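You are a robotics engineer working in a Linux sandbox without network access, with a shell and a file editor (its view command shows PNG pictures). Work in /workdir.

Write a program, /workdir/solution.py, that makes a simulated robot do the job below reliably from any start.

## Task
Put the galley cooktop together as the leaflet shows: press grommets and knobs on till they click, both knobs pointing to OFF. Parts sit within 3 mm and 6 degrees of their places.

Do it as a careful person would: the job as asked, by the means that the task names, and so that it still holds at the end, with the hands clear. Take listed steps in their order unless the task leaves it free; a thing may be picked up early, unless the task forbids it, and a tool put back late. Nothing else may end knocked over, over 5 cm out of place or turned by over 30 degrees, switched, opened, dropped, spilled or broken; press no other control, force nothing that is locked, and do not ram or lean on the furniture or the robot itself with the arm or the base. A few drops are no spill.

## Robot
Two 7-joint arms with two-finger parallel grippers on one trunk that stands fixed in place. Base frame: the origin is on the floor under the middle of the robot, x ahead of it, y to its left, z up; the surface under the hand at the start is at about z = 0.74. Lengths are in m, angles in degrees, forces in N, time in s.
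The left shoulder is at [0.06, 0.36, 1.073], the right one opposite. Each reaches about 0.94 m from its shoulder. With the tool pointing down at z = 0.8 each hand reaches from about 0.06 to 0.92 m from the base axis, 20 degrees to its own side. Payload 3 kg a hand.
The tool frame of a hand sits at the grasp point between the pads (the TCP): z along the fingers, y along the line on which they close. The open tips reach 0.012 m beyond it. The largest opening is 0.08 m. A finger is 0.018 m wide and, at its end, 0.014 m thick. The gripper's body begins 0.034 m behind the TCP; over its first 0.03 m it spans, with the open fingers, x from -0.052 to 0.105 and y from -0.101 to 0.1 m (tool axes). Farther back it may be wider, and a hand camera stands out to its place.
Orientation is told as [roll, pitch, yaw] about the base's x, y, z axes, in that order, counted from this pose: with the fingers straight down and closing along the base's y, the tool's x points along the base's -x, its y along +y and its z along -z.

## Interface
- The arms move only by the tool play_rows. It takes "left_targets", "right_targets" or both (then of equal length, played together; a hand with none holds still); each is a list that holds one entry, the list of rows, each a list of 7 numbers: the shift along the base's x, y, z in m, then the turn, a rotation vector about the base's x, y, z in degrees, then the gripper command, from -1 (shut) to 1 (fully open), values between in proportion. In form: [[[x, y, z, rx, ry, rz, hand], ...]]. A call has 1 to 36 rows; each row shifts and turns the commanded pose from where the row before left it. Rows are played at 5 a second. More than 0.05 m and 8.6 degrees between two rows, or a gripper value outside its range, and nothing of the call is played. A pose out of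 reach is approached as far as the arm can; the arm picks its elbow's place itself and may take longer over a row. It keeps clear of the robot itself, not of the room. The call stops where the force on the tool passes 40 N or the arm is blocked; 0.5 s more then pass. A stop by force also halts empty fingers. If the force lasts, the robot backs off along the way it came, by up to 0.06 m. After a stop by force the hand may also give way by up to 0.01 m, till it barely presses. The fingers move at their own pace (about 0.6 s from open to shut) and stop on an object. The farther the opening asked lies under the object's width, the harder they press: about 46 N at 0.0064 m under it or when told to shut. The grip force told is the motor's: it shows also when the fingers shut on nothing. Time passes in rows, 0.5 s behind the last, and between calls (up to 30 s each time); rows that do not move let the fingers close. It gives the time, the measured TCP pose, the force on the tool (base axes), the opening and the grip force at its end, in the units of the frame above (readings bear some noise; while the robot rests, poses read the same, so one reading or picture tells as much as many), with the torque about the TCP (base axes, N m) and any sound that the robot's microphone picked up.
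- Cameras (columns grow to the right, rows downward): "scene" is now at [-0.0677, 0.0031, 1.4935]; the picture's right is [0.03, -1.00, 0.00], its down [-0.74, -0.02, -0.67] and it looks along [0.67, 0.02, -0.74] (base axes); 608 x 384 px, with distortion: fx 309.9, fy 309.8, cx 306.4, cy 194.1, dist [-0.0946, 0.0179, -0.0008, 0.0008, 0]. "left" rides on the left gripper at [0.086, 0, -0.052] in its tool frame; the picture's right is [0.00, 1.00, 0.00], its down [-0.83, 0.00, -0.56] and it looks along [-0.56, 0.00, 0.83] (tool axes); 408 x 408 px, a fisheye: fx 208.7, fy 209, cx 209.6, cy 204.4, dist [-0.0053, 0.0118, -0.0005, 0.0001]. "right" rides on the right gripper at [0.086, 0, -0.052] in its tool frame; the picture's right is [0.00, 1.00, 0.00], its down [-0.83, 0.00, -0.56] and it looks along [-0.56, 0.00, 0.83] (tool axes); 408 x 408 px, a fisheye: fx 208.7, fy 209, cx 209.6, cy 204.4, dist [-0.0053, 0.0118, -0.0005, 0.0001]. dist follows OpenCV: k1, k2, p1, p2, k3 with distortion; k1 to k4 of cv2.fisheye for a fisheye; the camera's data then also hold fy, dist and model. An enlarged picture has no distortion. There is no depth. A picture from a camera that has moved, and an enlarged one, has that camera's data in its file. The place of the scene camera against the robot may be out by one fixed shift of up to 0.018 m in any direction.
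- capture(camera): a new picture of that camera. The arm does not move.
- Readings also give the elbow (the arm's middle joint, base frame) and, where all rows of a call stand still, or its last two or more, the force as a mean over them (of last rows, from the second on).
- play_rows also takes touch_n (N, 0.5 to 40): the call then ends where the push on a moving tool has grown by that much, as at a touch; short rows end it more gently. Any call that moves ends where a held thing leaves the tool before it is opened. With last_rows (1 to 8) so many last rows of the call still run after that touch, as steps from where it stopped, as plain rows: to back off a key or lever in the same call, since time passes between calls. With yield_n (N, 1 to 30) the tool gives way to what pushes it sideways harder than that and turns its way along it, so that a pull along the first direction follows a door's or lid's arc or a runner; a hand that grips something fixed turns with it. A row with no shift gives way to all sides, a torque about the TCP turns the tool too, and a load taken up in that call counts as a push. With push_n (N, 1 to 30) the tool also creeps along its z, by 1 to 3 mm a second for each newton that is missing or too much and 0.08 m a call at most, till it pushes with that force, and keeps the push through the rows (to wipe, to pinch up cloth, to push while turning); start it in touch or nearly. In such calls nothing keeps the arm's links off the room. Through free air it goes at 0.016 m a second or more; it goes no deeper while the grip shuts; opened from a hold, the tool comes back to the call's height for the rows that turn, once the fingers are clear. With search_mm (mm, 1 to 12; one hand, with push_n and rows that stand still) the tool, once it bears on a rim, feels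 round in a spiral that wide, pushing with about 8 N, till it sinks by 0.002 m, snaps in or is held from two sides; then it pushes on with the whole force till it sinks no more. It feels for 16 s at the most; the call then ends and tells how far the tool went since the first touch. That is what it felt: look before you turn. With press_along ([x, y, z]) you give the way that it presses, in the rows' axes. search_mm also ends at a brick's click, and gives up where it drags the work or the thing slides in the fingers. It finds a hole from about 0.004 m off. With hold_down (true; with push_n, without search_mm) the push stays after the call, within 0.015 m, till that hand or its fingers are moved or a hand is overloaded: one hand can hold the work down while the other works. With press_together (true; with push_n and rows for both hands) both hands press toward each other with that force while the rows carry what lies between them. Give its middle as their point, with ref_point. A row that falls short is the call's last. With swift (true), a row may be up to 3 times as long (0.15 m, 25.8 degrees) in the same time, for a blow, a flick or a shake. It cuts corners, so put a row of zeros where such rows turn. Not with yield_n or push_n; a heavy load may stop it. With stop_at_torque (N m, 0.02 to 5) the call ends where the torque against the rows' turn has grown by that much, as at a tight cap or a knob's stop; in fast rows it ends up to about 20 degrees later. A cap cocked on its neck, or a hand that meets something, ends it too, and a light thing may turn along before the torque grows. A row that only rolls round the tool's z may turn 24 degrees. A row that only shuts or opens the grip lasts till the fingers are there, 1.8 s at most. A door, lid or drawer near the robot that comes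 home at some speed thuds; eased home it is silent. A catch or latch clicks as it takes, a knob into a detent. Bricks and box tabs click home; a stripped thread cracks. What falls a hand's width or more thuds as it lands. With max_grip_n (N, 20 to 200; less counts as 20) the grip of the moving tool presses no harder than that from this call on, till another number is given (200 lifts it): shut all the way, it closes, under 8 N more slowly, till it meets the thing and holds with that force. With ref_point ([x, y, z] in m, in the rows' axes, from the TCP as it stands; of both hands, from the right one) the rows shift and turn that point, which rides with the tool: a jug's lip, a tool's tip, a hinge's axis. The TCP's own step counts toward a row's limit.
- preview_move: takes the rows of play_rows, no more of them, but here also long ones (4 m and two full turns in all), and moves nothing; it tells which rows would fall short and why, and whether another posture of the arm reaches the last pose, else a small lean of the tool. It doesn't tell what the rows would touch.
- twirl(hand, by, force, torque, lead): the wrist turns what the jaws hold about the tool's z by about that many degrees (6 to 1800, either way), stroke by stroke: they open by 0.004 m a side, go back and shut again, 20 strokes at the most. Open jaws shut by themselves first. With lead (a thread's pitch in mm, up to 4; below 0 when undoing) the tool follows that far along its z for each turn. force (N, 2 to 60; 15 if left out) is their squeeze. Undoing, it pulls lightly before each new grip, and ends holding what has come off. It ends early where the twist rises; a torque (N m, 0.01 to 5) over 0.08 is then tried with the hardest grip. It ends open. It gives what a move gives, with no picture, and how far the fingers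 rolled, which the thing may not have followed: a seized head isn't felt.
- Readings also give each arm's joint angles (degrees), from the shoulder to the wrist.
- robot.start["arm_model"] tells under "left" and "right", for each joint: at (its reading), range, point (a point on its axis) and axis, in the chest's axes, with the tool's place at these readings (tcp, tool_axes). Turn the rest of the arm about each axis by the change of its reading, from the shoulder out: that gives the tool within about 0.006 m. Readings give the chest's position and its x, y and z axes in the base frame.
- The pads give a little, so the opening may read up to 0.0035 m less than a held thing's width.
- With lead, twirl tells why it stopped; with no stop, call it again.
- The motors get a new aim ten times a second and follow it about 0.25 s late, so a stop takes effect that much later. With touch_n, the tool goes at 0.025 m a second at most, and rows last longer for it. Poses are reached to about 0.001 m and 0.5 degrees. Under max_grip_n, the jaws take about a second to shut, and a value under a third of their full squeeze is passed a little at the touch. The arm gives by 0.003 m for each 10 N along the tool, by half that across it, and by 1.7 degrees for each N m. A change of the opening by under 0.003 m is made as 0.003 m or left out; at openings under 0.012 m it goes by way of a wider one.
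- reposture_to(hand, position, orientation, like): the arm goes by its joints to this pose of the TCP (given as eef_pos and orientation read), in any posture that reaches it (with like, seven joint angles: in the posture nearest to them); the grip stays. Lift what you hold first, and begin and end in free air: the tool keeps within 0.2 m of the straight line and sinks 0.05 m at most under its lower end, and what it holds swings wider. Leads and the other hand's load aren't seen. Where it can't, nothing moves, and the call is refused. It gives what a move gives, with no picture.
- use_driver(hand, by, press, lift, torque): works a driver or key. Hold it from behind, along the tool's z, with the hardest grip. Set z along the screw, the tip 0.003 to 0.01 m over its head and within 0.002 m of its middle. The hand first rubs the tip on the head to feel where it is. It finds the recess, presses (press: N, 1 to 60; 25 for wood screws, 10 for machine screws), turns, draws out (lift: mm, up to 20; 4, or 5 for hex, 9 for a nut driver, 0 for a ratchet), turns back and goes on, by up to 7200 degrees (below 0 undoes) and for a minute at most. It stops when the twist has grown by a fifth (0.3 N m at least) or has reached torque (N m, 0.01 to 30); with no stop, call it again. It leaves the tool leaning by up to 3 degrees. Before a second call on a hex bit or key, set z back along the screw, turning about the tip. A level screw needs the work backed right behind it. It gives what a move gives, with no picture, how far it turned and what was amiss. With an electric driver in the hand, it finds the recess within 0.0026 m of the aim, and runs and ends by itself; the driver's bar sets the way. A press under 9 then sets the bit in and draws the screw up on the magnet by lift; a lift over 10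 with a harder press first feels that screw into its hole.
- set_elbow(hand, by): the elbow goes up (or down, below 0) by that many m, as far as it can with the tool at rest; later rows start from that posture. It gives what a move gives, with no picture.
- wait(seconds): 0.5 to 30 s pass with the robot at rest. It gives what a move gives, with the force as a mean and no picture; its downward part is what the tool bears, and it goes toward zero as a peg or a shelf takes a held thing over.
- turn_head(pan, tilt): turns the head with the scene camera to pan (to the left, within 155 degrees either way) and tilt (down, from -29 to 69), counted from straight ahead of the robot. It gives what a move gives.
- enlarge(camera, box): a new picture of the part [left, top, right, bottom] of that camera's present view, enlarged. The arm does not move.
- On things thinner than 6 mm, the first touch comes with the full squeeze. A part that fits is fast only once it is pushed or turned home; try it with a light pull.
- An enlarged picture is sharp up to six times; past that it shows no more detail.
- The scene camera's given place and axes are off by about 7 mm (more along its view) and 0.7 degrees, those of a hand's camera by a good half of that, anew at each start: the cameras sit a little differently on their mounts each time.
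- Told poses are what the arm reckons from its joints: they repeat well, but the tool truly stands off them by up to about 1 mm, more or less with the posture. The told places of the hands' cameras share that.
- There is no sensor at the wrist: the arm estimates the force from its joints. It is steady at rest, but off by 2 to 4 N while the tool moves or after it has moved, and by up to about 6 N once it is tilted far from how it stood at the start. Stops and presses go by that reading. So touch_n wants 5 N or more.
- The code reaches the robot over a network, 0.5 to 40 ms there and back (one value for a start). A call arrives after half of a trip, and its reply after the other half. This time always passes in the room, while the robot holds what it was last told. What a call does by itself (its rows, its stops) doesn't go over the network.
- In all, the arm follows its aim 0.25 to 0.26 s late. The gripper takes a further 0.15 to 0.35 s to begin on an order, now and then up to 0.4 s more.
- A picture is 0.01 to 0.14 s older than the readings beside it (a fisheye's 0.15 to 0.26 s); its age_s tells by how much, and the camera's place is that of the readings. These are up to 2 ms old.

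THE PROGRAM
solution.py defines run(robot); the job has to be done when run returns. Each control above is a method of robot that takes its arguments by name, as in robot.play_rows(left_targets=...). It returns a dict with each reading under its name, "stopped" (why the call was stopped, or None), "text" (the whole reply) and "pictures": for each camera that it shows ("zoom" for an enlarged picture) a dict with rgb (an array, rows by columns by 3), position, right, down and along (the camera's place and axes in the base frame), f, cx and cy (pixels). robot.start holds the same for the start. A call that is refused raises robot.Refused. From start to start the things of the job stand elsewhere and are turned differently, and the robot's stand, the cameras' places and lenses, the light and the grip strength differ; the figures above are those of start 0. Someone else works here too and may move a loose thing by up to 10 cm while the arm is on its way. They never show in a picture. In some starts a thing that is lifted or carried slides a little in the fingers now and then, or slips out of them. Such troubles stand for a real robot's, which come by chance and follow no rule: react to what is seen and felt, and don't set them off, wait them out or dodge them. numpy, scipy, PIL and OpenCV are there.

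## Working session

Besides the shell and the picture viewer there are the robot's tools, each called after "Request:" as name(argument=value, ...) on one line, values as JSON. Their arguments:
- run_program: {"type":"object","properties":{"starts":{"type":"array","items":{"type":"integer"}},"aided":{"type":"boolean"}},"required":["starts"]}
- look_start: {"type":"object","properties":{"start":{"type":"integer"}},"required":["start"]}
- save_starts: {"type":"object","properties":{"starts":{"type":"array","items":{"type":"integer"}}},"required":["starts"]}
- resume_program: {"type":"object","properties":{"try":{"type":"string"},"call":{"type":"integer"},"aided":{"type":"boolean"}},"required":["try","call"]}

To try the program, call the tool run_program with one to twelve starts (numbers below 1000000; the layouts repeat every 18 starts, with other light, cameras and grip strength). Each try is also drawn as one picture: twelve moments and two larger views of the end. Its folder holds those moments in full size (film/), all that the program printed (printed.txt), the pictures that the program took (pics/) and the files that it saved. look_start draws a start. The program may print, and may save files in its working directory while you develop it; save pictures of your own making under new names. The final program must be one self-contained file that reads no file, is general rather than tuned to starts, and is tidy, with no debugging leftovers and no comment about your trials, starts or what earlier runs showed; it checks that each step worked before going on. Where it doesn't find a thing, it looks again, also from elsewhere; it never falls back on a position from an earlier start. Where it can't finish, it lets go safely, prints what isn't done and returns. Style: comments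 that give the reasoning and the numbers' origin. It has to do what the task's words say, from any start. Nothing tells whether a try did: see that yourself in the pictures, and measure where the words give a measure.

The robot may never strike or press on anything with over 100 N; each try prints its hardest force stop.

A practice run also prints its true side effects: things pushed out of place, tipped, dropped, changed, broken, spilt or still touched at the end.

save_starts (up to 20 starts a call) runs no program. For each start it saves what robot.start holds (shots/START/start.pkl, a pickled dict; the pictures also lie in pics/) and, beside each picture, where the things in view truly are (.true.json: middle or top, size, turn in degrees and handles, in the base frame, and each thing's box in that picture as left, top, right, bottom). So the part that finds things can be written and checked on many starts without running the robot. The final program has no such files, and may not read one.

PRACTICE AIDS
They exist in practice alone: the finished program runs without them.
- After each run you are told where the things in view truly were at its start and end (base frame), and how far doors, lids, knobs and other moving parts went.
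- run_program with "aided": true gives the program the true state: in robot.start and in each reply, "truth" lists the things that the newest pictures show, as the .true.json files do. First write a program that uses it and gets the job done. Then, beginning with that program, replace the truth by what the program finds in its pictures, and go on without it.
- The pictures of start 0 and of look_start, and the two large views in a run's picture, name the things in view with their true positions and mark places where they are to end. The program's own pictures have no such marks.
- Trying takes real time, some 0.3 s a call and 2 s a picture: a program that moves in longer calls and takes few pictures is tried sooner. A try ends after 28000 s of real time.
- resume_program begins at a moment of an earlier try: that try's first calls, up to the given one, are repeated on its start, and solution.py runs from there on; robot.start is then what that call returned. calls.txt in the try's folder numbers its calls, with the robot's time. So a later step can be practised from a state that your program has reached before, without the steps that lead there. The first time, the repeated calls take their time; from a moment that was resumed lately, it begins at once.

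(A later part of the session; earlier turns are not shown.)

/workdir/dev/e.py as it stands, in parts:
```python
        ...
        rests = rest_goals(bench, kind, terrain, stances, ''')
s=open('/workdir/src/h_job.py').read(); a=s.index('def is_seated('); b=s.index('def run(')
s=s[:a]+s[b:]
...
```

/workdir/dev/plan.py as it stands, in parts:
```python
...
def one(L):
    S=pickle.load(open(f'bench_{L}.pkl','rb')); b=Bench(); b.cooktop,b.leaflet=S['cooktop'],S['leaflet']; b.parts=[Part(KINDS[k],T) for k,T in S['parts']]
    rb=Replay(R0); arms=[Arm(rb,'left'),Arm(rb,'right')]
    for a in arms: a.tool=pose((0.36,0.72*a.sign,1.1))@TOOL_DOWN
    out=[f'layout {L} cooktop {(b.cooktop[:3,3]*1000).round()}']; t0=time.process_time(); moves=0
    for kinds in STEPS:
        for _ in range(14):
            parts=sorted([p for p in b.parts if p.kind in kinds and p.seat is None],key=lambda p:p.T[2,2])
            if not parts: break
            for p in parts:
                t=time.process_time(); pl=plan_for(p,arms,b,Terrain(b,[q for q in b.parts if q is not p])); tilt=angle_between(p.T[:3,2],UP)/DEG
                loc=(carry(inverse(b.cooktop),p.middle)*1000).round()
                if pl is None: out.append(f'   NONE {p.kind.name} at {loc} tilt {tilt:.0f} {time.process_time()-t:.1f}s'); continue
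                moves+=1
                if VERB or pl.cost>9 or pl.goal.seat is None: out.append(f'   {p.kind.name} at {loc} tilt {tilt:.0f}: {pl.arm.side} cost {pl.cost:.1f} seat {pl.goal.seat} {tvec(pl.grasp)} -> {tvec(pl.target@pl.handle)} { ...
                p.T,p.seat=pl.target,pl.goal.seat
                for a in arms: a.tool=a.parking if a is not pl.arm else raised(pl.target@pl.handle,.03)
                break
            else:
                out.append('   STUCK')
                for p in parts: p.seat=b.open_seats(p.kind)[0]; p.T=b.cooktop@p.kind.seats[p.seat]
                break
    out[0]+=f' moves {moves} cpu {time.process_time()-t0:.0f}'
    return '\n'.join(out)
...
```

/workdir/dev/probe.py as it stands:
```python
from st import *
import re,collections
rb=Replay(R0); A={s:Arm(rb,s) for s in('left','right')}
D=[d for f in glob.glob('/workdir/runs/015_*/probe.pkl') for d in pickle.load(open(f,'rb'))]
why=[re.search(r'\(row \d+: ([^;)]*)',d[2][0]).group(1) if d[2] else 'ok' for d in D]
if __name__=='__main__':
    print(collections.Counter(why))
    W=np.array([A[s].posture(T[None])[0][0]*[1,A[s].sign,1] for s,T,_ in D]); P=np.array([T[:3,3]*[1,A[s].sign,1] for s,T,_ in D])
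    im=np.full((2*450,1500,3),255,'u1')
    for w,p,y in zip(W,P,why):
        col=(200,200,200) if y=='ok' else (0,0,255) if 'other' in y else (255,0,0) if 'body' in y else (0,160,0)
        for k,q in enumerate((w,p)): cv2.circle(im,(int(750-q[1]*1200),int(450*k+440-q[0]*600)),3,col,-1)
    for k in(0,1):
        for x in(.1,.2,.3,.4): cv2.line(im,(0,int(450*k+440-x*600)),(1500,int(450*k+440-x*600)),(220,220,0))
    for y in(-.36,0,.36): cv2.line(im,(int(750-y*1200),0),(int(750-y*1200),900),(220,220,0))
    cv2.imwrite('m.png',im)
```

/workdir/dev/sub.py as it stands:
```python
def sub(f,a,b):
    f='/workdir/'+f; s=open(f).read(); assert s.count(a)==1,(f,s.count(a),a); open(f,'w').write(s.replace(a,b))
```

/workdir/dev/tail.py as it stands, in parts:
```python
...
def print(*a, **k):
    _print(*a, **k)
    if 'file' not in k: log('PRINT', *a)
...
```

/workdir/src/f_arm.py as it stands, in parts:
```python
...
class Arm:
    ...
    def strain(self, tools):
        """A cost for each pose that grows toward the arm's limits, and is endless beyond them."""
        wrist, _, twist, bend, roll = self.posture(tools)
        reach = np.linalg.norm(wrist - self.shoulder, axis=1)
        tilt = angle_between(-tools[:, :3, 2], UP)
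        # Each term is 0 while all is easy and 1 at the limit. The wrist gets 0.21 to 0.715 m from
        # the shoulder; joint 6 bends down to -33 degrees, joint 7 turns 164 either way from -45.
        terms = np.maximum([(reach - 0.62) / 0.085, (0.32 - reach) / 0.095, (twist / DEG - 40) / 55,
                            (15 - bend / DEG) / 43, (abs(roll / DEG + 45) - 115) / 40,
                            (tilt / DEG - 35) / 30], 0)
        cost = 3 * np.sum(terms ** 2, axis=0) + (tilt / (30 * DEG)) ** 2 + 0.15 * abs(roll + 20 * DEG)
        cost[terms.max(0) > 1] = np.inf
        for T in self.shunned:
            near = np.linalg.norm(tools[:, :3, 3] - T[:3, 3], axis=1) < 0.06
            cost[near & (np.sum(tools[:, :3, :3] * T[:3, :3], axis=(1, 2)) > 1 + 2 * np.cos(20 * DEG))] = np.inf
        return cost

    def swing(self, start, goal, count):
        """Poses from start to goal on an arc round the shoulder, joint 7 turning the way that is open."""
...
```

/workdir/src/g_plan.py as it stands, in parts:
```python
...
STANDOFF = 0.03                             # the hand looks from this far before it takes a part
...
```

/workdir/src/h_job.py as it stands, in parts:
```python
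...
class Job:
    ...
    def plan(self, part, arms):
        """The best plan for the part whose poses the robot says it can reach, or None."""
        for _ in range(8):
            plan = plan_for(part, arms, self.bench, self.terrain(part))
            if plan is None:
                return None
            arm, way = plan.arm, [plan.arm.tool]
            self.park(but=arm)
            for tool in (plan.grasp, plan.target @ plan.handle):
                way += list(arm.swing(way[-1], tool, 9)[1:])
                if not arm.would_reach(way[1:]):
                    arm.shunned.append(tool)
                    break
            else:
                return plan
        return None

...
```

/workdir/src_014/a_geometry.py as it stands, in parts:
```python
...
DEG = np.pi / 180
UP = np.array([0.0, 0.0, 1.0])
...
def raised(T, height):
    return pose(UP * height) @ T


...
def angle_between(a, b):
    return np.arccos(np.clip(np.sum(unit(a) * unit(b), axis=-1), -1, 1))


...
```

View /workdir/dev/m.png

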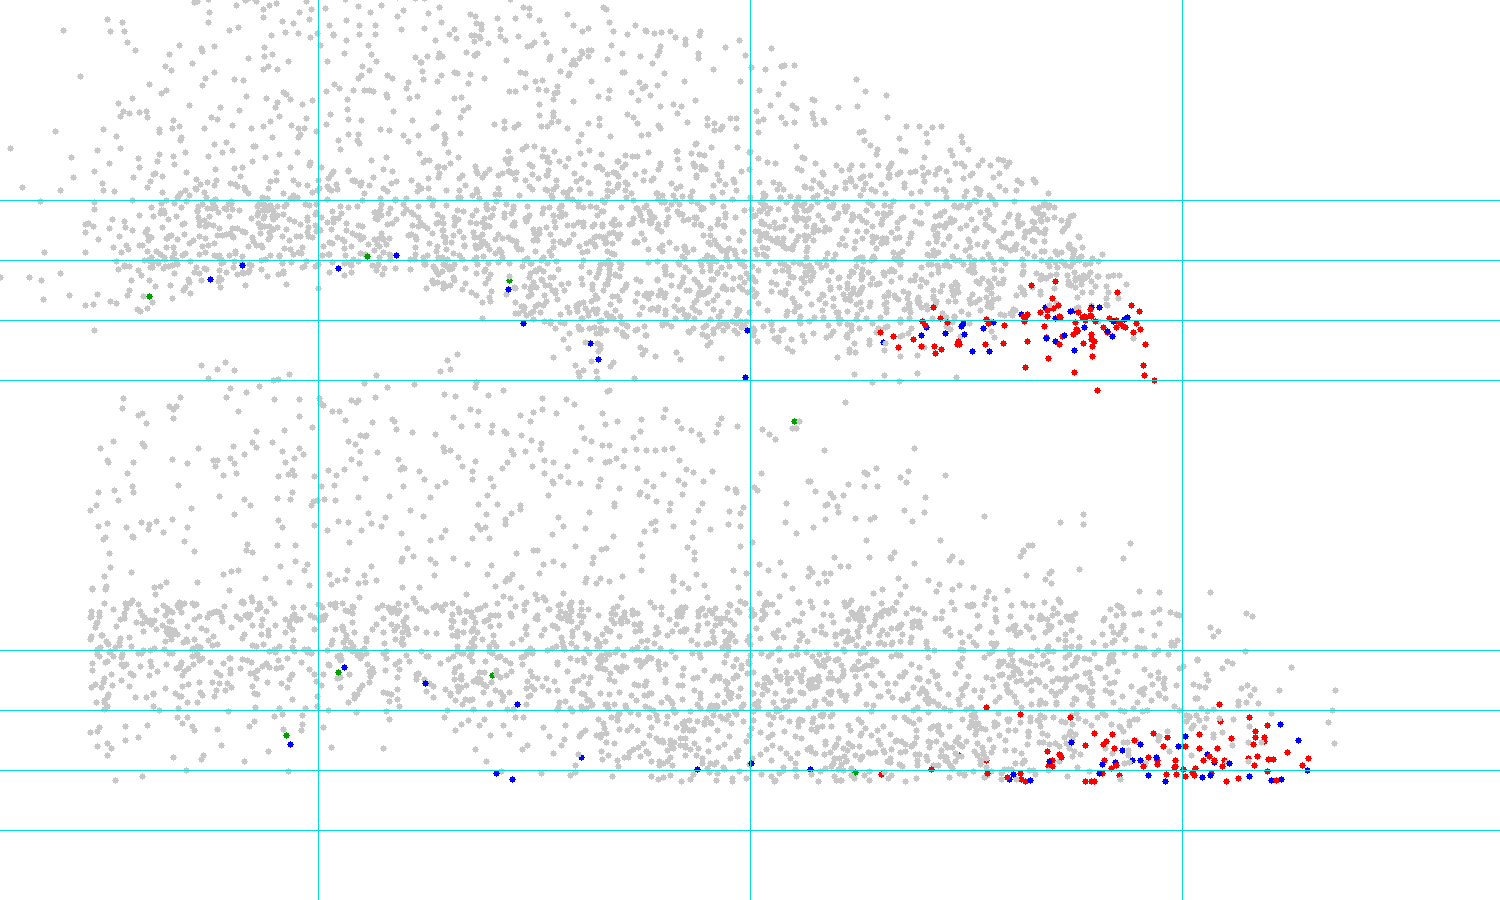

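```bash
cd /workdir/dev; export OMP_NUM_THREADS=1; python - <<'E'
from sub import sub
f='src/f_arm.py'
sub(f,"""        tilt = angle_between(-tools[:, :3, 2], UP)
        # Each term is 0 while all is easy and 1 at the limit. The wrist gets 0.21 to 0.715 m from
        # the shoulder; joint 6 bends down to -33 degrees, joint 7 turns 164 either way from -45.
        terms = np.maximum([(reach - 0.62) / 0.085, (0.32 - reach) / 0.095, (twist / DEG - 40) / 55,
                            (15 - bend / DEG) / 43, (abs(roll / DEG + 45) - 115) / 40,
                            (tilt / DEG - 35) / 30], 0)
""","""        tilt = angle_between(-tools[:, :3, 2], UP)
        # The wrist must stay 0.15 m ahead to clear the chest, and 0.27 m to clear the other shoulder.
        room = wrist[:, 0] - np.interp(-self.sign * wrist[:, 1], (0, 0.2), (0.15, 0.27))
        # Each term is 0 while all is easy and 1 at the limit. The wrist gets 0.21 to 0.715 m from
        # the shoulder; joint 6 bends down to -33 degrees, joint 7 turns 164 either way from -45.
        terms = np.maximum([(reach - 0.62) / 0.085, (0.32 - reach) / 0.095, (0.04 - room) / 0.04,
                            (twist / DEG - 40) / 55, (15 - bend / DEG) / 43,
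                            (abs(roll / DEG + 45) - 115) / 40, (tilt / DEG - 35) / 30], 0)
""")
f='src/h_job.py'
sub(f,"""            for tool in (plan.grasp, plan.target @ plan.handle):
                way += list(arm.swing(way[-1], tool, 9)[1:])
""","""            for tool in (plan.grasp, plan.target @ plan.handle):
                above = raised(tool, max(self.bench.cooktop[2, 3] + 0.05 - tool[2, 3], STANDOFF))
                way += [*arm.swing(way[-1], above, 9)[1:], tool, above]
""")
E
python - <<'E'
from probe import *
c=np.array([A[s].strain(T[None])[0] for s,T,_ in D]); why=np.array(why)
print(collections.Counter(why[np.isfinite(c)]),collections.Counter(why[~np.isfinite(c)]))
print(np.sort(c[(why!='ok')&np.isfinite(c)]), np.percentile(c[np.isfinite(c)],[50,75,90]))
E
sed -i 's/plan_for(p,arms,b,Terrain/plan_for(p,arms,b,Terrain/; s/p.T,p.seat=pl.target,pl.goal.seat/p.T,p.seat=pl.target,pl.goal.seat\n                if 100<angle_between(p.T[:3,2],UP)\/DEG<120: p.T=squared_up(p.kind,p.T); p.T=p.T@pose(p.kind.shape.middle)@pitched(-20)@pose(-p.kind.shape.middle); p.T=raised(p.T,-.003)/' plan.py; time python plan.py
```

```text
Counter({np.str_('ok'): 2399, np.str_("the arm would meet the robot's body"): 8, np.str_('joint 4, 7 at its end (1 is at the shoulder'): 1, np.str_('joint 2, 4 at its end (1 is at the shoulder'): 1, np.str_('joint 7 at its end (1 is at the shoulder'): 1}) Counter({np.str_('ok'): 175, np.str_('the arm would meet the other arm'): 84, np.str_("the arm would meet the robot's body"): 30, np.str_('joint 1, 7 at its end (1 is at the shoulder'): 1})
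[2.2 3.2 3.5 3.7 3.9 4.5 4.7 5.2 5.7 6.8 7.5] [1.3 2.7 4.1]
layout 0 cooktop [610. -20. 797.] moves 14 cpu 2
   grommet at [ -61. -445.  -49.] tilt 88: right cost 9.2 seat None [550, -473, 757] [0, 48, -82] -> [524, -147, 815] [0, -40, 120] 0.7s
layout 1 cooktop [410. 130. 797.] moves 16 cpu 5
   grommet at [  28. -437.  -47.] tilt 78: right cost 4.9 seat None [433, -311, 760] [15, 3, 13] -> [346, 123, 814] [0, -10, 60] 1.7s
   grommet at [-60.   0.   9.] tilt 90: right cost 11.6 seat None [346, 123, 814] [0, -30, 60] -> [507, 36, 815] [0, 60, -30] 1.0s
   knob at [-163. -367.  -36.] tilt 27: left cost 10.5 seat 1 [243, -234, 777] [18, 1, -146] -> [320, 70, 835] [0, -20, 0] 0.0s
layout 2 cooktop [460. 130. 797.] moves 14 cpu 2
layout 3 cooktop [460.  30. 797.] moves 16 cpu 4
   grommet at [ -51. -449.  -48.] tilt 90: right cost 11.7 seat None [405, -427, 757] [0, 50, -118] -> [527, 26, 815] [0, -40, 150] 0.7s
   grommet at [ -38. -364.  -39.] tilt 89: right cost 9.8 seat None [423, -327, 766] [0, 39, 80] -> [374, -98, 814] [0, -50, 120] 0.8s
layout 4 cooktop [460.  30. 797.] moves 15 cpu 3
   grommet at [-154. -446.  -49.] tilt 88: right cost 9.5 seat None [306, -425, 757] [0, 48, -93] -> [527, 26, 815] [0, -40, 150] 0.7s
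layout 5 cooktop [610.  80. 797.] moves 16 cpu 4
   grommet at [ 220. -247.  -48.] tilt 90: right cost 4.4 seat None [823, -164, 757] [0, 20, 156] -> [550, 87, 814] [0, 20, 90] 1.5s
   grommet at [-60.   0.   9.] tilt 90: right cost 10.8 seat None [550, 87, 815] [0, 40, 90] -> [524, -48, 814] [0, -50, 120] 0.8s
layout 6 cooktop [410.  30. 797.] moves 14 cpu 2
layout 7 cooktop [510.  80. 797.] moves 15 cpu 3
   large burner disc at [ 189. -303.  -45.] tilt 19: right cost 2.9 seat None [697, -224, 761] [5, 8, 16] -> [478, 106, 813] [0, -10, 60] 0.6s
layout 8 cooktop [460. -20. 797.] moves 17 cpu 4
   grommet at [  -4. -440.  -46.] tilt 180: right cost 8.6 seat None [456, -463, 756] [0, 40, -90] -> [523, -22, 813] [0, -30, 150] 0.3s
   grommet at [ -71. -364.  -39.] tilt 93: right cost 16.7 seat None [389, -378, 767] [0, 33, 93] -> [362, -135, 812] [0, -60, -30] 0.7s
   grommet at [60.  0.  9.] tilt 90: right cost 9.1 seat None [514, -16, 814] [0, 40, 150] -> [529, -50, 814] [0, -50, 180] 0.8s
layout 9 cooktop [660. 130. 797.] moves 16 cpu 3
   grommet at [-108. -364.  -39.] tilt 92: right cost 12.0 seat None [551, -226, 767] [0, 42, 99] -> [574, 2, 814] [0, -50, 120] 0.7s
   large burner disc at [ 166. -415.  -40.] tilt 0: right cost 1.7 seat None [824, -285, 766] [0, -10, 15] -> [599, 9, 814] [0, -10, 60] 0.8s
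layout 10 cooktop [510. 130. 797.] moves 16 cpu 4
   grommet at [  72. -446.  -48.] tilt 90: right cost 10.8 seat None [582, -325, 757] [0, 50, -89] -> [454, 3, 815] [0, -40, 120] 0.7s
   grommet at [ -16. -444.  -48.] tilt 89: right cost 9.7 seat None [494, -322, 757] [0, 49, -90] -> [577, 96, 815] [0, -40, 150] 0.7s
layout 11 cooktop [410.  80. 797.] moves 17 cpu 8
   grommet at [-176. -368.  -49.] tilt 92: left cost 6.8 seat None [232, -288, 758] [0, 28, -6] -> [497, 54, 817] [0, 10, -60] 3.5s
   grommet at [ 90. -30.   9.] tilt 90: right cost 9.4 seat None [496, 56, 814] [0, 40, 120] -> [479, 80, 814] [0, -50, 180] 0.8s
   grommet at [ -71. -451.  -49.] tilt 88: right cost 8.6 seat None [340, -379, 757] [0, 48, -79] -> [384, -47, 815] [0, -40, 120] 0.7s
layout 12 cooktop [660.  30. 797.] moves 17 cpu 4
   grommet at [ -31. -437.  -43.] tilt 180: right cost 6.8 seat None [629, -413, 757] [0, 40, -90] -> [599, 30, 815] [0, -30, 30] 0.4s
   grommet at [-60.   0.   9.] tilt 90: left cost 9.1 seat None [606, 34, 814] [0, 40, 30] -> [604, 158, 814] [0, -50, -120] 0.8s
   large burner disc at [ 187. -372.  -44.] tilt 21: right cost 4.2 seat None [846, -342, 762] [0, -9, 1] -> [602, -93, 813] [0, -30, 120] 0.6s
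layout 13 cooktop [560.  30. 797.] moves 14 cpu 2
layout 14 cooktop [510. 130. 797.] moves 15 cpu 3
   grommet at [-125. -449.  -49.] tilt 89: right cost 12.0 seat None [383, -327, 757] [0, 49, -100] -> [454, 3, 815] [0, -40, 120] 0.7s
layout 15 cooktop [560.  30. 797.] moves 14 cpu 2
layout 16 cooktop [460.  30. 797.] moves 14 cpu 2
layout 17 cooktop [410.  80. 797.] moves 13 cpu 3
   grommet at [  38. -449.  -48.] tilt 84: right cost 17.2 seat 2 [441, -380, 755] [0, -24, 60] -> [504, -61, 812] [0, 60, -15] 0.1s
   NONE bezel at [-161. -432.  -46.] tilt 17 0.7s
   STUCK
real	0m31.130s
user	0m57.625s
sys	0m2.345s
```

```bash
cd /workdir; ls; wc src/*.py dev/*.py; cat build.py; cat src/a_geometry.py src/b_shapes.py src/c_kit.py
```

```text
build.py
dev
pics
runs
shots
solution.py
src
src_014
start0
    91    303   2353 src/a_geometry.py
   120    813   6263 src/b_shapes.py
   166   1474   9897 src/c_kit.py
   198   1247   9678 src/d_vision.py
   317   2152  16572 src/e_bench.py
   239   1620  12298 src/f_arm.py
   211   1460  11015 src/g_plan.py
   508   2767  24116 src/h_job.py
    19    105   1297 dev/calib.py
    42    207   2676 dev/cases.py
     9     51    671 dev/cmd.py
    40    145   1885 dev/common.py
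    14     78   1450 dev/crop.py
    47    163   3456 dev/dims.py
    34    131   1945 dev/dims2.py
    85    547   4684 dev/e.py
    40    131   2469 dev/explib.py
    30    143   2258 dev/harvest.py
    20     59   1089 dev/he.py
    19     54   1347 dev/hm.py
    29    103   1859 dev/kit.py
     9     41    518 dev/knobs.py
    13     48    709 dev/mos.py
    12     30    742 dev/o.py
    36    121   2144 dev/pads.py
    38    140   2624 dev/pads2.py
    39    138   3581 dev/parts.py
    33    172   2322 dev/plan.py
    16     83   1005 dev/probe.py
     8     47    652 dev/rows.py
    11     64    895 dev/searches.py
     8     33    371 dev/show.py
    13     42    797 dev/st.py
     2      7    128 dev/sub.py
     8     36    450 dev/sup.py
    33    168   2185 dev/survey.py
    20     80   1559 dev/survey0.py
     3      7    119 dev/t.py
    95    696   6275 dev/tail.py
     9     31    303 dev/track.py
    16     79   1156 dev/truth.py
  2700  15816 147813 total
"""build.py final | dev [steps=N] [resume=RUN:CALL]"""
import glob, sys, pickle
def source(): return ''.join(open(f).read() for f in sorted(glob.glob('/workdir/src/*.py')))
if __name__ == '__main__':
    s = source()
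    if sys.argv[1] == 'dev':
        mode = {}
        for a in sys.argv[2:]:
            k, v = a.split('=')
            if k == 'resume':
                run, call = v.split(':'); mode['call'] = int(call)
                mode['state'] = pickle.load(open(f'/workdir/runs/{run}/states.pkl', 'rb'))[int(call)]
            else: mode[k] = int(v)
        s += open('/workdir/dev/tail.py').read().replace('@MODE@', repr(mode))
    compile(s, 'solution.py', 'exec'); open('/workdir/solution.py', 'w').write(s); print(len(s.split('\n')), 'lines')
import cv2
import numpy as np
from scipy import ndimage
from scipy.spatial.transform import Rotation

MM = 0.001
DEG = np.pi / 180
UP = np.array([0.0, 0.0, 1.0])


# ---------------------------------------------------------------------------
# Poses: 4 x 4 matrices, lengths in m, angles in radians
# ---------------------------------------------------------------------------

def pose(at=(0, 0, 0), turn=(0, 0, 0)):
    """The pose with this origin and this rotation vector."""
    T = np.eye(4)
    T[:3, :3] = cv2.Rodrigues(np.array(turn, float))[0]
    T[:3, 3] = at
    return T


def yawed(angle):
    return pose(turn=(0, 0, angle))


def pitched(degrees):
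    return pose(turn=(0, degrees * DEG, 0))


def nudged(T, shift, turn=(0, 0, 0)):
    """T shifted, and turned about its own origin, both in the outer frame's axes."""
    new = pose(T[:3, 3] + shift, turn)
    new[:3, :3] = new[:3, :3] @ T[:3, :3]
    return new


def raised(T, height):
    return pose(UP * height) @ T


def inverse(T):
    return np.linalg.inv(T)


def carry(T, points):
    return np.asarray(points) @ T[:3, :3].T + T[:3, 3]


def unit(v):
    return v / (np.linalg.norm(v, axis=-1, keepdims=True) + 1e-12)


def angle_between(a, b):
    return np.arccos(np.clip(np.sum(unit(a) * unit(b), axis=-1), -1, 1))


def turn_between(A, B):
    """The rotation vector, in the outer frame's axes, that turns A into B."""
    return Rotation.from_matrix(B[:3, :3] @ A[:3, :3].T).as_rotvec()


def lean_of(axis):
    """The shortest rotation vector that takes the vertical to this axis."""
    side = np.cross(UP, axis) + [1e-9, 0, 0]
    return unit(side) * angle_between(UP, axis)


def wrapped(angle):
    return (angle + np.pi) % (2 * np.pi) - np.pi


def grid(*axes):
    """All combinations of the values on each axis, as rows."""
    return np.stack(np.meshgrid(*axes, indexing="ij"), -1).reshape(-1, len(axes))


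def span(reach, step):
    """Values from -reach to reach, with zero among them."""
    return np.arange(-round(reach / step), round(reach / step) + 1) * step


def turns_about_z(count, within=2 * np.pi):
    return np.array([yawed(within * k / count) for k in range(count)])


def products(first, second):
    """Each of the first poses times each of the second."""
    return (np.asarray(first)[:, None] @ np.asarray(second)[None]).reshape(-1, 4, 4)


# ---------------------------------------------------------------------------
# Shapes: the edges that a camera sees of a thing
# ---------------------------------------------------------------------------

def ring(x, y, z, radius):
    """The corners of a level circle."""
    a = np.linspace(0, 2 * np.pi, 73)
    return np.column_stack([x + radius * np.cos(a), y + radius * np.sin(a), np.full(73, z)])


def rectangle(x0, x1, y0, y1, z):
    return np.array([(x0, y0, z), (x1, y0, z), (x1, y1, z), (x0, y1, z), (x0, y0, z)], float)


def along_line(corners, step):
    """Evenly spaced points on a polyline, with its direction at each."""
    corners = np.asarray(corners, float)
    legs = np.diff(corners, axis=0)
    run = np.r_[0, np.cumsum(np.linalg.norm(legs, axis=1))]
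    count = max(int(round(run[-1] / step)), 1)
    s = (np.arange(count) + 0.5) * run[-1] / count
    leg = np.clip(np.searchsorted(run, s) - 1, 0, len(legs) - 1)
    ways = unit(legs)[leg]
    return corners[leg] + ways * (s - run[leg])[:, None], ways


class Shape:
    """A thing made of turned pieces, boxes and round wires, all given in mm.

    lathes: (x, y, outer, bore), with both profiles as (z, radius) pairs from below.
    boxes:  (low corner, high corner); their edges count only if given as lines too.
    wires:  (start, end, radius).
    lines:  polylines that show as edges.
    """

    def __init__(self, step, lathes=(), boxes=(), wires=(), lines=()):
        self.step = step * MM
        self.lathes = [(np.array([x, y]) * MM, np.array(outer, float) * MM,
                        np.array(bore or [(0, 0)], float) * MM) for x, y, outer, bore in lathes]
        self.boxes = [np.array(box, float) * MM for box in boxes]
        self.wires = [(*along_line(np.array([a, b]) * MM, self.step), radius * MM)
                      for a, b, radius in wires]
        curves = [np.array(line, float) * MM for line in lines]
        for middle, outer, bore in self.lathes:
            curves += [ring(*middle, z, radius) for z, radius in (*outer, *bore) if radius > 0]
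        samples = [along_line(curve, self.step) for curve in curves]
        self.points = np.vstack([p for p, _ in samples] or [np.zeros((0, 3))])
        self.ways = np.vstack([w for _, w in samples] or [np.zeros((0, 3))])
        self.skin = self.surface()
        cloud = np.vstack([self.points, self.skin])
        self.middle = (cloud.min(0) + cloud.max(0)) / 2
        self.radius = np.linalg.norm(cloud - self.middle, axis=1).max()

    def surface(self):
        """Points all over the outside, a step apart; bores count as filled."""
        points = [np.zeros((0, 3))]
        for middle, outer, _ in self.lathes:
            profile = np.vstack([(outer[0, 0], 0), outer, (outer[-1, 0], 0)])
            for z, radius in (*along_line(profile, self.step)[0], *outer):
                points.append(along_line(ring(*middle, z, radius + 1e-5), self.step)[0])
        for low, high in self.boxes:
            cells = grid(*(np.linspace(a, b, int((b - a) / self.step) + 2) for a, b in zip(low, high)))
            points.append(cells[((cells == low) | (cells == high)).any(1)])
        for p, _, radius in self.wires:
            points += [p + radius * way for way in (*np.eye(3), *-np.eye(3))]
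        return np.vstack(points)

    def hides(self, points, eye):
        """Whether this shape stands between each point and the eye (own frame)."""
        slack = 0.25 * MM                   # so that an edge doesn't hide itself
        rays = unit(eye - points)
        hidden = np.zeros(len(points), bool)
        for low, high in self.boxes:
            a, b = (np.array([low + slack, high - slack])[:, None] - points) / (rays + 1e-12)
            enter, leave = np.minimum(a, b).max(1), np.maximum(a, b).min(1)
            hidden |= leave > np.maximum(enter, 0)
        for middle, outer, bore in self.lathes:
            # Follow each ray through the slab that the turned piece lies in.
            a, b = (outer[[0, -1], :1] - points[:, 2]) / (rays[:, 2] + 1e-12)
            nearest = np.sum((np.r_[middle, outer[:, 0].mean()] - points) * rays, axis=1)
            size = np.hypot(outer[:, 1].max(), np.ptp(outer[:, 0]) / 2)
            enter = np.maximum(np.maximum(np.minimum(a, b), nearest - size), 0)
            leave = np.minimum(np.maximum(a, b), nearest + size)
            t = enter[:, None] + (leave - enter)[:, None] * np.linspace(0.03, 0.97, 14)
            q = points[:, None] + t[..., None] * rays[:, None]
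            r, z = np.hypot(q[..., 0] - middle[0], q[..., 1] - middle[1]), q[..., 2]
            inside = enter[:, None] < leave[:, None]
            for level in (z - slack, z + slack):
                hollow = np.interp(level, *bore.T, left=0, right=0)
                inside = inside & (r < np.interp(level, *outer.T, left=0, right=0) - slack) \
                    & ((hollow == 0) | (r > hollow + slack))
            hidden |= inside.any(1)
        return hidden

    def edges(self, eye):
        """Points and directions of the edges and outlines seen from the eye (own frame)."""
        points, ways = [self.points], [self.ways]
        for middle, outer, _ in self.lathes:
            offset = eye[:2] - middle
            for (z0, r0), (z1, r1) in zip(outer, outer[1:]):
                if z1 - z0 < 2 * MM:
                    continue
                # The outline of a cone lies where its tangent plane holds the eye.
                cosine = (r0 + (r1 - r0) * (eye[2] - z0) / (z1 - z0)) / (np.hypot(*offset) + 1e-9)
                for side in (-1, 1) if abs(cosine) < 1 else ():
                    a = np.arctan2(offset[1], offset[0]) + side * np.arccos(cosine)
                    spoke = np.array([np.cos(a), np.sin(a)])
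                    p, w = along_line([(*(middle + r0 * spoke), z0), (*(middle + r1 * spoke), z1)],
                                      self.step)
                    points.append(p)
                    ways.append(w)
        for p, w, radius in self.wires:
            side = unit(np.cross(w, eye - p)) * radius
            points += [p + side, p - side]
            ways += [w, w]
        points, ways = np.vstack(points), np.vstack(ways)
        seen = ~self.hides(points, eye)
        return points[seen], ways[seen]


# ---------------------------------------------------------------------------
# The kit, in mm, as measured in enlarged pictures. The cooktop's frame has its origin in the
# middle of the top plate, x from the knobs to the burners, y toward the large burner.
# ---------------------------------------------------------------------------

TABLE = -57
PLATE = (-125, 125, -170, 170, 0)           # from x to x, from y to y, top
BOARD = (-155, 175, -430, 430, -48)         # the body is clamped to this board, the rack fixed on it
RACK = (-125, 119, -407, -383, -39)
RACK_HOLES = [(x, -395) for x in (-105, -37, 31, 99)]
LARGE, SMALL = (32, 82), (32, -82)          # the burners
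FOOT = 57.5                                 # a pan support's feet, from its middle in x and y
HOLES = [(x + s * FOOT, y - s * FOOT) for x, y in (LARGE, SMALL) for s in (1, -1)]
SPINDLES = [(-86, 60), (-86, -60)]          # each with its OFF dot 28.5 further along x

FITTINGS = [(*LARGE, [(0, 33), (11, 29)], [(10.9, 14), (11, 14)]),
            (*SMALL, [(0, 26), (11, 22)], [(10.9, 10), (11, 10)]),
            *[(x, y, [(0, 8), (8.1, 8), (9, 7), (9.01, 3), (19, 3), (20, 2)], None) for x, y in SPINDLES]]
MARKS = [rectangle(*PLATE), *[ring(x, y, 0, 5.7) for x, y in HOLES],
         *[ring(x + 28.5, y, 0, 2.5) for x, y in SPINDLES]]
COOKTOP = Shape(2.5, FITTINGS, lines=MARKS)
KIT = Shape(6, FITTINGS, [((-125, -170, -10), (125, 170, 0)), ((-105, -150, -48), (105, 150, -10))],
            lines=[*MARKS, rectangle(*BOARD), rectangle(*RACK)])
# The leaflet stands behind the cooktop and leans back; its frame is at the middle of its foot.
LEAFLET = Shape(8, lines=[[(0, -210, 1), (0, 210, 1), (148, 210, 264), (148, -210, 264), (0, -210, 1)]])

TOOL_DOWN = np.diag([-1.0, 1.0, -1.0, 1.0])             # the tool's axes at orientation [0, 0, 0]
TIPS = 0.012                                            # the fingertips' reach beyond the TCP


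def leaning(degrees, count):
    """Stances that lean by so much, to so many sides."""
    return products(turns_about_z(count), [pitched(degrees)])


class Grip:
    """A way to hold a part: the width (mm) between the pads, and the tool's poses with their costs."""

    def __init__(self, width, handles, costs):
        self.width, self.handles, self.costs = width * MM, np.array(handles), np.array(costs)


def rim_grip(width, low, high, spins=1):
    """The grip on a round wall between two heights, at any lean.

    The pads meet the wall along a line. The more of it lies on them (they span 8 either way in
    the tool's x and -5 to 11 in its z), the safer the hold; 4.5 is the least that is taken.
    """
    handles, costs = [], []
    line = np.outer(np.linspace(low, high, 25), UP) * MM
    for lean, x, z in grid(np.arange(-170, 181, 10), (-6, -3, 0, 3, 6), (3, 5, 6.5, 7.5, 9)):
        handle = pose(line.mean(0), (0, lean * DEG, 0)) @ TOOL_DOWN @ pose((-x * MM, 0, -z * MM))
        across, _, along = carry(inverse(handle), line).T / MM
        held = np.mean((abs(across) < 8) & (along > -5) & (along < 11)) * (high - low)
        if held >= 4.5:
            handles.append(handle)
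            costs.append(0.4 * max(8 - held, 0) + (x / 5) ** 2 + 0.01 * abs(lean))
    return Grip(width, products(turns_about_z(spins), handles), np.tile(costs, spins))


class Kind:
    """One sort of part. Its frame has the origin in the middle of its underside, as fitted.

    grips: the first is for fitting it, any others only for freeing or turning it.
    seats: its places.  entry: how far it sinks into one.
    stances: the attitudes from which the search for it in a picture starts, likeliest first.
    clarity: the shares of its edges that a picture must bear out for a likely and for a certain
    sighting. They differ since some edges are faint, such as black on black.
    symmetry: in how many turns about its axis it looks alike (24 stands for round).
    lying: the leans at which it stays on its side when let go.
    """

    def __init__(self, name, colour, shape, grips, seats, entry, stances, clarity,
                 symmetry=24, lying=(90, -90), clicks=False, soft=False, marked=None):
        self.name, self.colour, self.shape, self.grips = name, colour, shape, grips
        self.seats, self.entry = [pose(np.array(seat) * MM) for seat in seats], entry * MM
        self.stances, self.clarity, self.turns = stances, clarity, turns_about_z(symmetry)
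        # How it may be set down: upright, on its side or on its head.
        self.resting = [[pitched(0)], [pitched(lean) for lean in lying], [pitched(180)]]
        self.round, self.clicks, self.soft = symmetry == 24, clicks, soft
        self.solid, self.height = bool(shape.lathes), shape.skin[:, 2].max()
        # The points at which its colour shows.
        self.marked = shape.skin[::len(shape.skin) // 80] if marked is None else np.array(marked) * MM


ROUND_STANCES = [[np.eye(4)], leaning(22, 8), [*leaning(45, 8), pitched(180)],
                 [*leaning(68, 12), *leaning(90, 12), *leaning(158, 8)]]


def crown(size, burner, radius, spigot, recess):
    shape = Shape(2, [(0, 0, [(0, spigot - 1), (1, spigot), (9, spigot), (9.01, radius), (21, radius)],
                       [(14, recess), (20, recess), (21, recess + 1)])])
    return Kind(f"{size} burner crown", "gold", shape, [rim_grip(2 * radius, 9, 21)],
                [(*burner, 2)], 9, ROUND_STANCES, (0.42, 0.54))


def disc(size, burner, radius, spigot):
    shape = Shape(2, [(0, 0, [(0, spigot - 1), (1, spigot), (5.9, spigot), (5.91, radius),
                              (13.1, radius), (15, 0)], None)])
    return Kind(f"{size} burner disc", "dark", shape, [rim_grip(2 * radius, 6, 13)],
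                [(*burner, 17)], 6, ROUND_STANCES, (0.56, 0.74))


def grommet():
    shape = Shape(1, [(0, 0, [(0, 3.7), (0.8, 4.6), (8, 4.6), (8.01, 8.5), (18, 8.5)],
                       [(9, 3.4), (16.5, 3.4), (18, 5)])])
    stances = [[np.eye(4)], [*leaning(84, 12), *leaning(25, 6), pitched(180)],
               [*leaning(55, 10), *leaning(115, 10), *leaning(150, 6)]]
    # One that lies close along an edge is pulled clear by its ends; its stem may have sunk by 13 degrees.
    by_ends = [pose((0, 0, 0.009), (angle * DEG, 0, 0)) @ pitched(90) @ pose((-x * MM, 0, -z * MM))
               for angle, x, z in grid((-103, -90, -77, 77, 90, 103), (-6, -3, 0, 3, 6), (6, 7.5, 9))]
    grips = [rim_grip(17, 8, 18), Grip(18, by_ends, np.full(len(by_ends), 3))]
    # It tips off its head at a lean of 128 degrees, so 110 is as good as on its side.
    return Kind("grommet", "red", shape, grips, [(x, y, -8) for x, y in HOLES], 8, stances, (0.45, 0.72),
                lying=(90, -90, 110, -110), clicks=True, soft=True)


def pan_support():
    """A square wire frame on four posts, with four fingers that rise from it and point inward."""
    quarter = [((FOOT, FOOT, 1.2), (FOOT, FOOT, 22), 2.7), ((FOOT, 3 - FOOT, 24.6), (FOOT, FOOT - 3, 24.6), 2.75),
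               ((FOOT, 0, 28), (FOOT, 0, 39), 2.65), ((FOOT - 5, 0, 43.6), (18, 0, 43.6), 2.65)]
    wires = [(carry(turn, a), carry(turn, b), radius) for turn in turns_about_z(4) for a, b, radius in quarter]
    shape = Shape(3, wires=wires)
    # It is held by a finger's tip, near its weight, and with the camera outside, to see it whole.
    leans = np.array([0, -15, 15, -30, 30])
    handles = [pose((-0.029, 0, 0.0436), (0, lean * DEG, 0)) @ TOOL_DOWN @ pose((0, 0, -0.005)) for lean in leans]
    # Dropped over the plate's edge, it leans there by up to 30 degrees.
    stances = [turns_about_z(15, np.pi / 2),
               *(products(leaning(degrees, 8), turns_about_z(10, np.pi / 2)) for degrees in (12, 26))]
    return Kind("pan support", "dark", shape, [Grip(6, handles, abs(leans) / 15)],
                [(*LARGE, 0), (*SMALL, 0)], 10, stances, (0.55, 0.76), symmetry=4,
                marked=np.vstack([points for points, _, _ in shape.wires])[::3] / MM)


def bezel():
    shape = Shape(2, [(0, 0, [(0, 22), (7, 22), (8, 21)], [(0, 8.5), (8, 8.5)])])
    stances = [*ROUND_STANCES[:2], leaning(45, 8), [*leaning(68, 12), *leaning(89, 12)]]
    return Kind("bezel", "dark", shape, [rim_grip(44, 0, 7.5)], [(x, y, 0) for x, y in SPINDLES], 9,
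                stances, (0.58, 0.75), marked=ring(0, 0, 8, 15))


def knob():
    """A skirt with a fin on it. The fin's red stripe points along x, which is OFF when seated."""
    # The fin is 26 high, but its edges are rounded and show a millimetre lower.
    fin = [rectangle(-15.6, 15.6, -5.9, 5.9, 25), rectangle(2, 14.7, -1.65, 1.65, 26),
           *[[(x, y, 14), (x, y, 25)] for x, y in grid((-15.6, 15.6), (-5.9, 5.9))]]
    shape = Shape(1.5, [(0, 0, [(0, 17), (12, 17), (13, 16)], None)],
                  [((-15.6, -5.9, 12), (15.6, 5.9, 25))], lines=fin)
    # Held by its fin it points just where the hand does. The fingertips stay 2 over the skirt.
    leans = np.tile(span(30, 10), 2)
    by_fin = [pose((0, 0, 0.015 + 0.009 * abs(np.sin(lean * DEG))), (0, lean * DEG, 0)) @ TOOL_DOWN
              @ pose((0, 0, -TIPS)) for lean in span(30, 10)]
    grips = [Grip(12, products(turns_about_z(2), by_fin), abs(leans) / 20), rim_grip(34, 0, 12, spins=24)]
    stances = [turns_about_z(18), products(leaning(24, 6), turns_about_z(12)),
               products([*leaning(55, 10), *leaning(95, 12)], turns_about_z(8))]
    return Kind("knob", "red", shape, grips, [(x, y, 9) for x, y in SPINDLES], 11, stances, (0.5, 0.66),
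                symmetry=1, clicks=True, marked=[(x, 0, 26) for x in range(4, 14)])


CROWNS = [crown("large", LARGE, 29, 12.5, 18), crown("small", SMALL, 22, 8.5, 13)]
# The leaflet's steps 2 to 7; its step 1 is the body, which already stands on the board.
STEPS = [[grommet()], CROWNS, [disc("large", LARGE, 29, 17.5), disc("small", SMALL, 22, 12.5)],
         [pan_support()], [bezel()], [knob()]]
KINDS = [kind for step in STEPS for kind in step]
```

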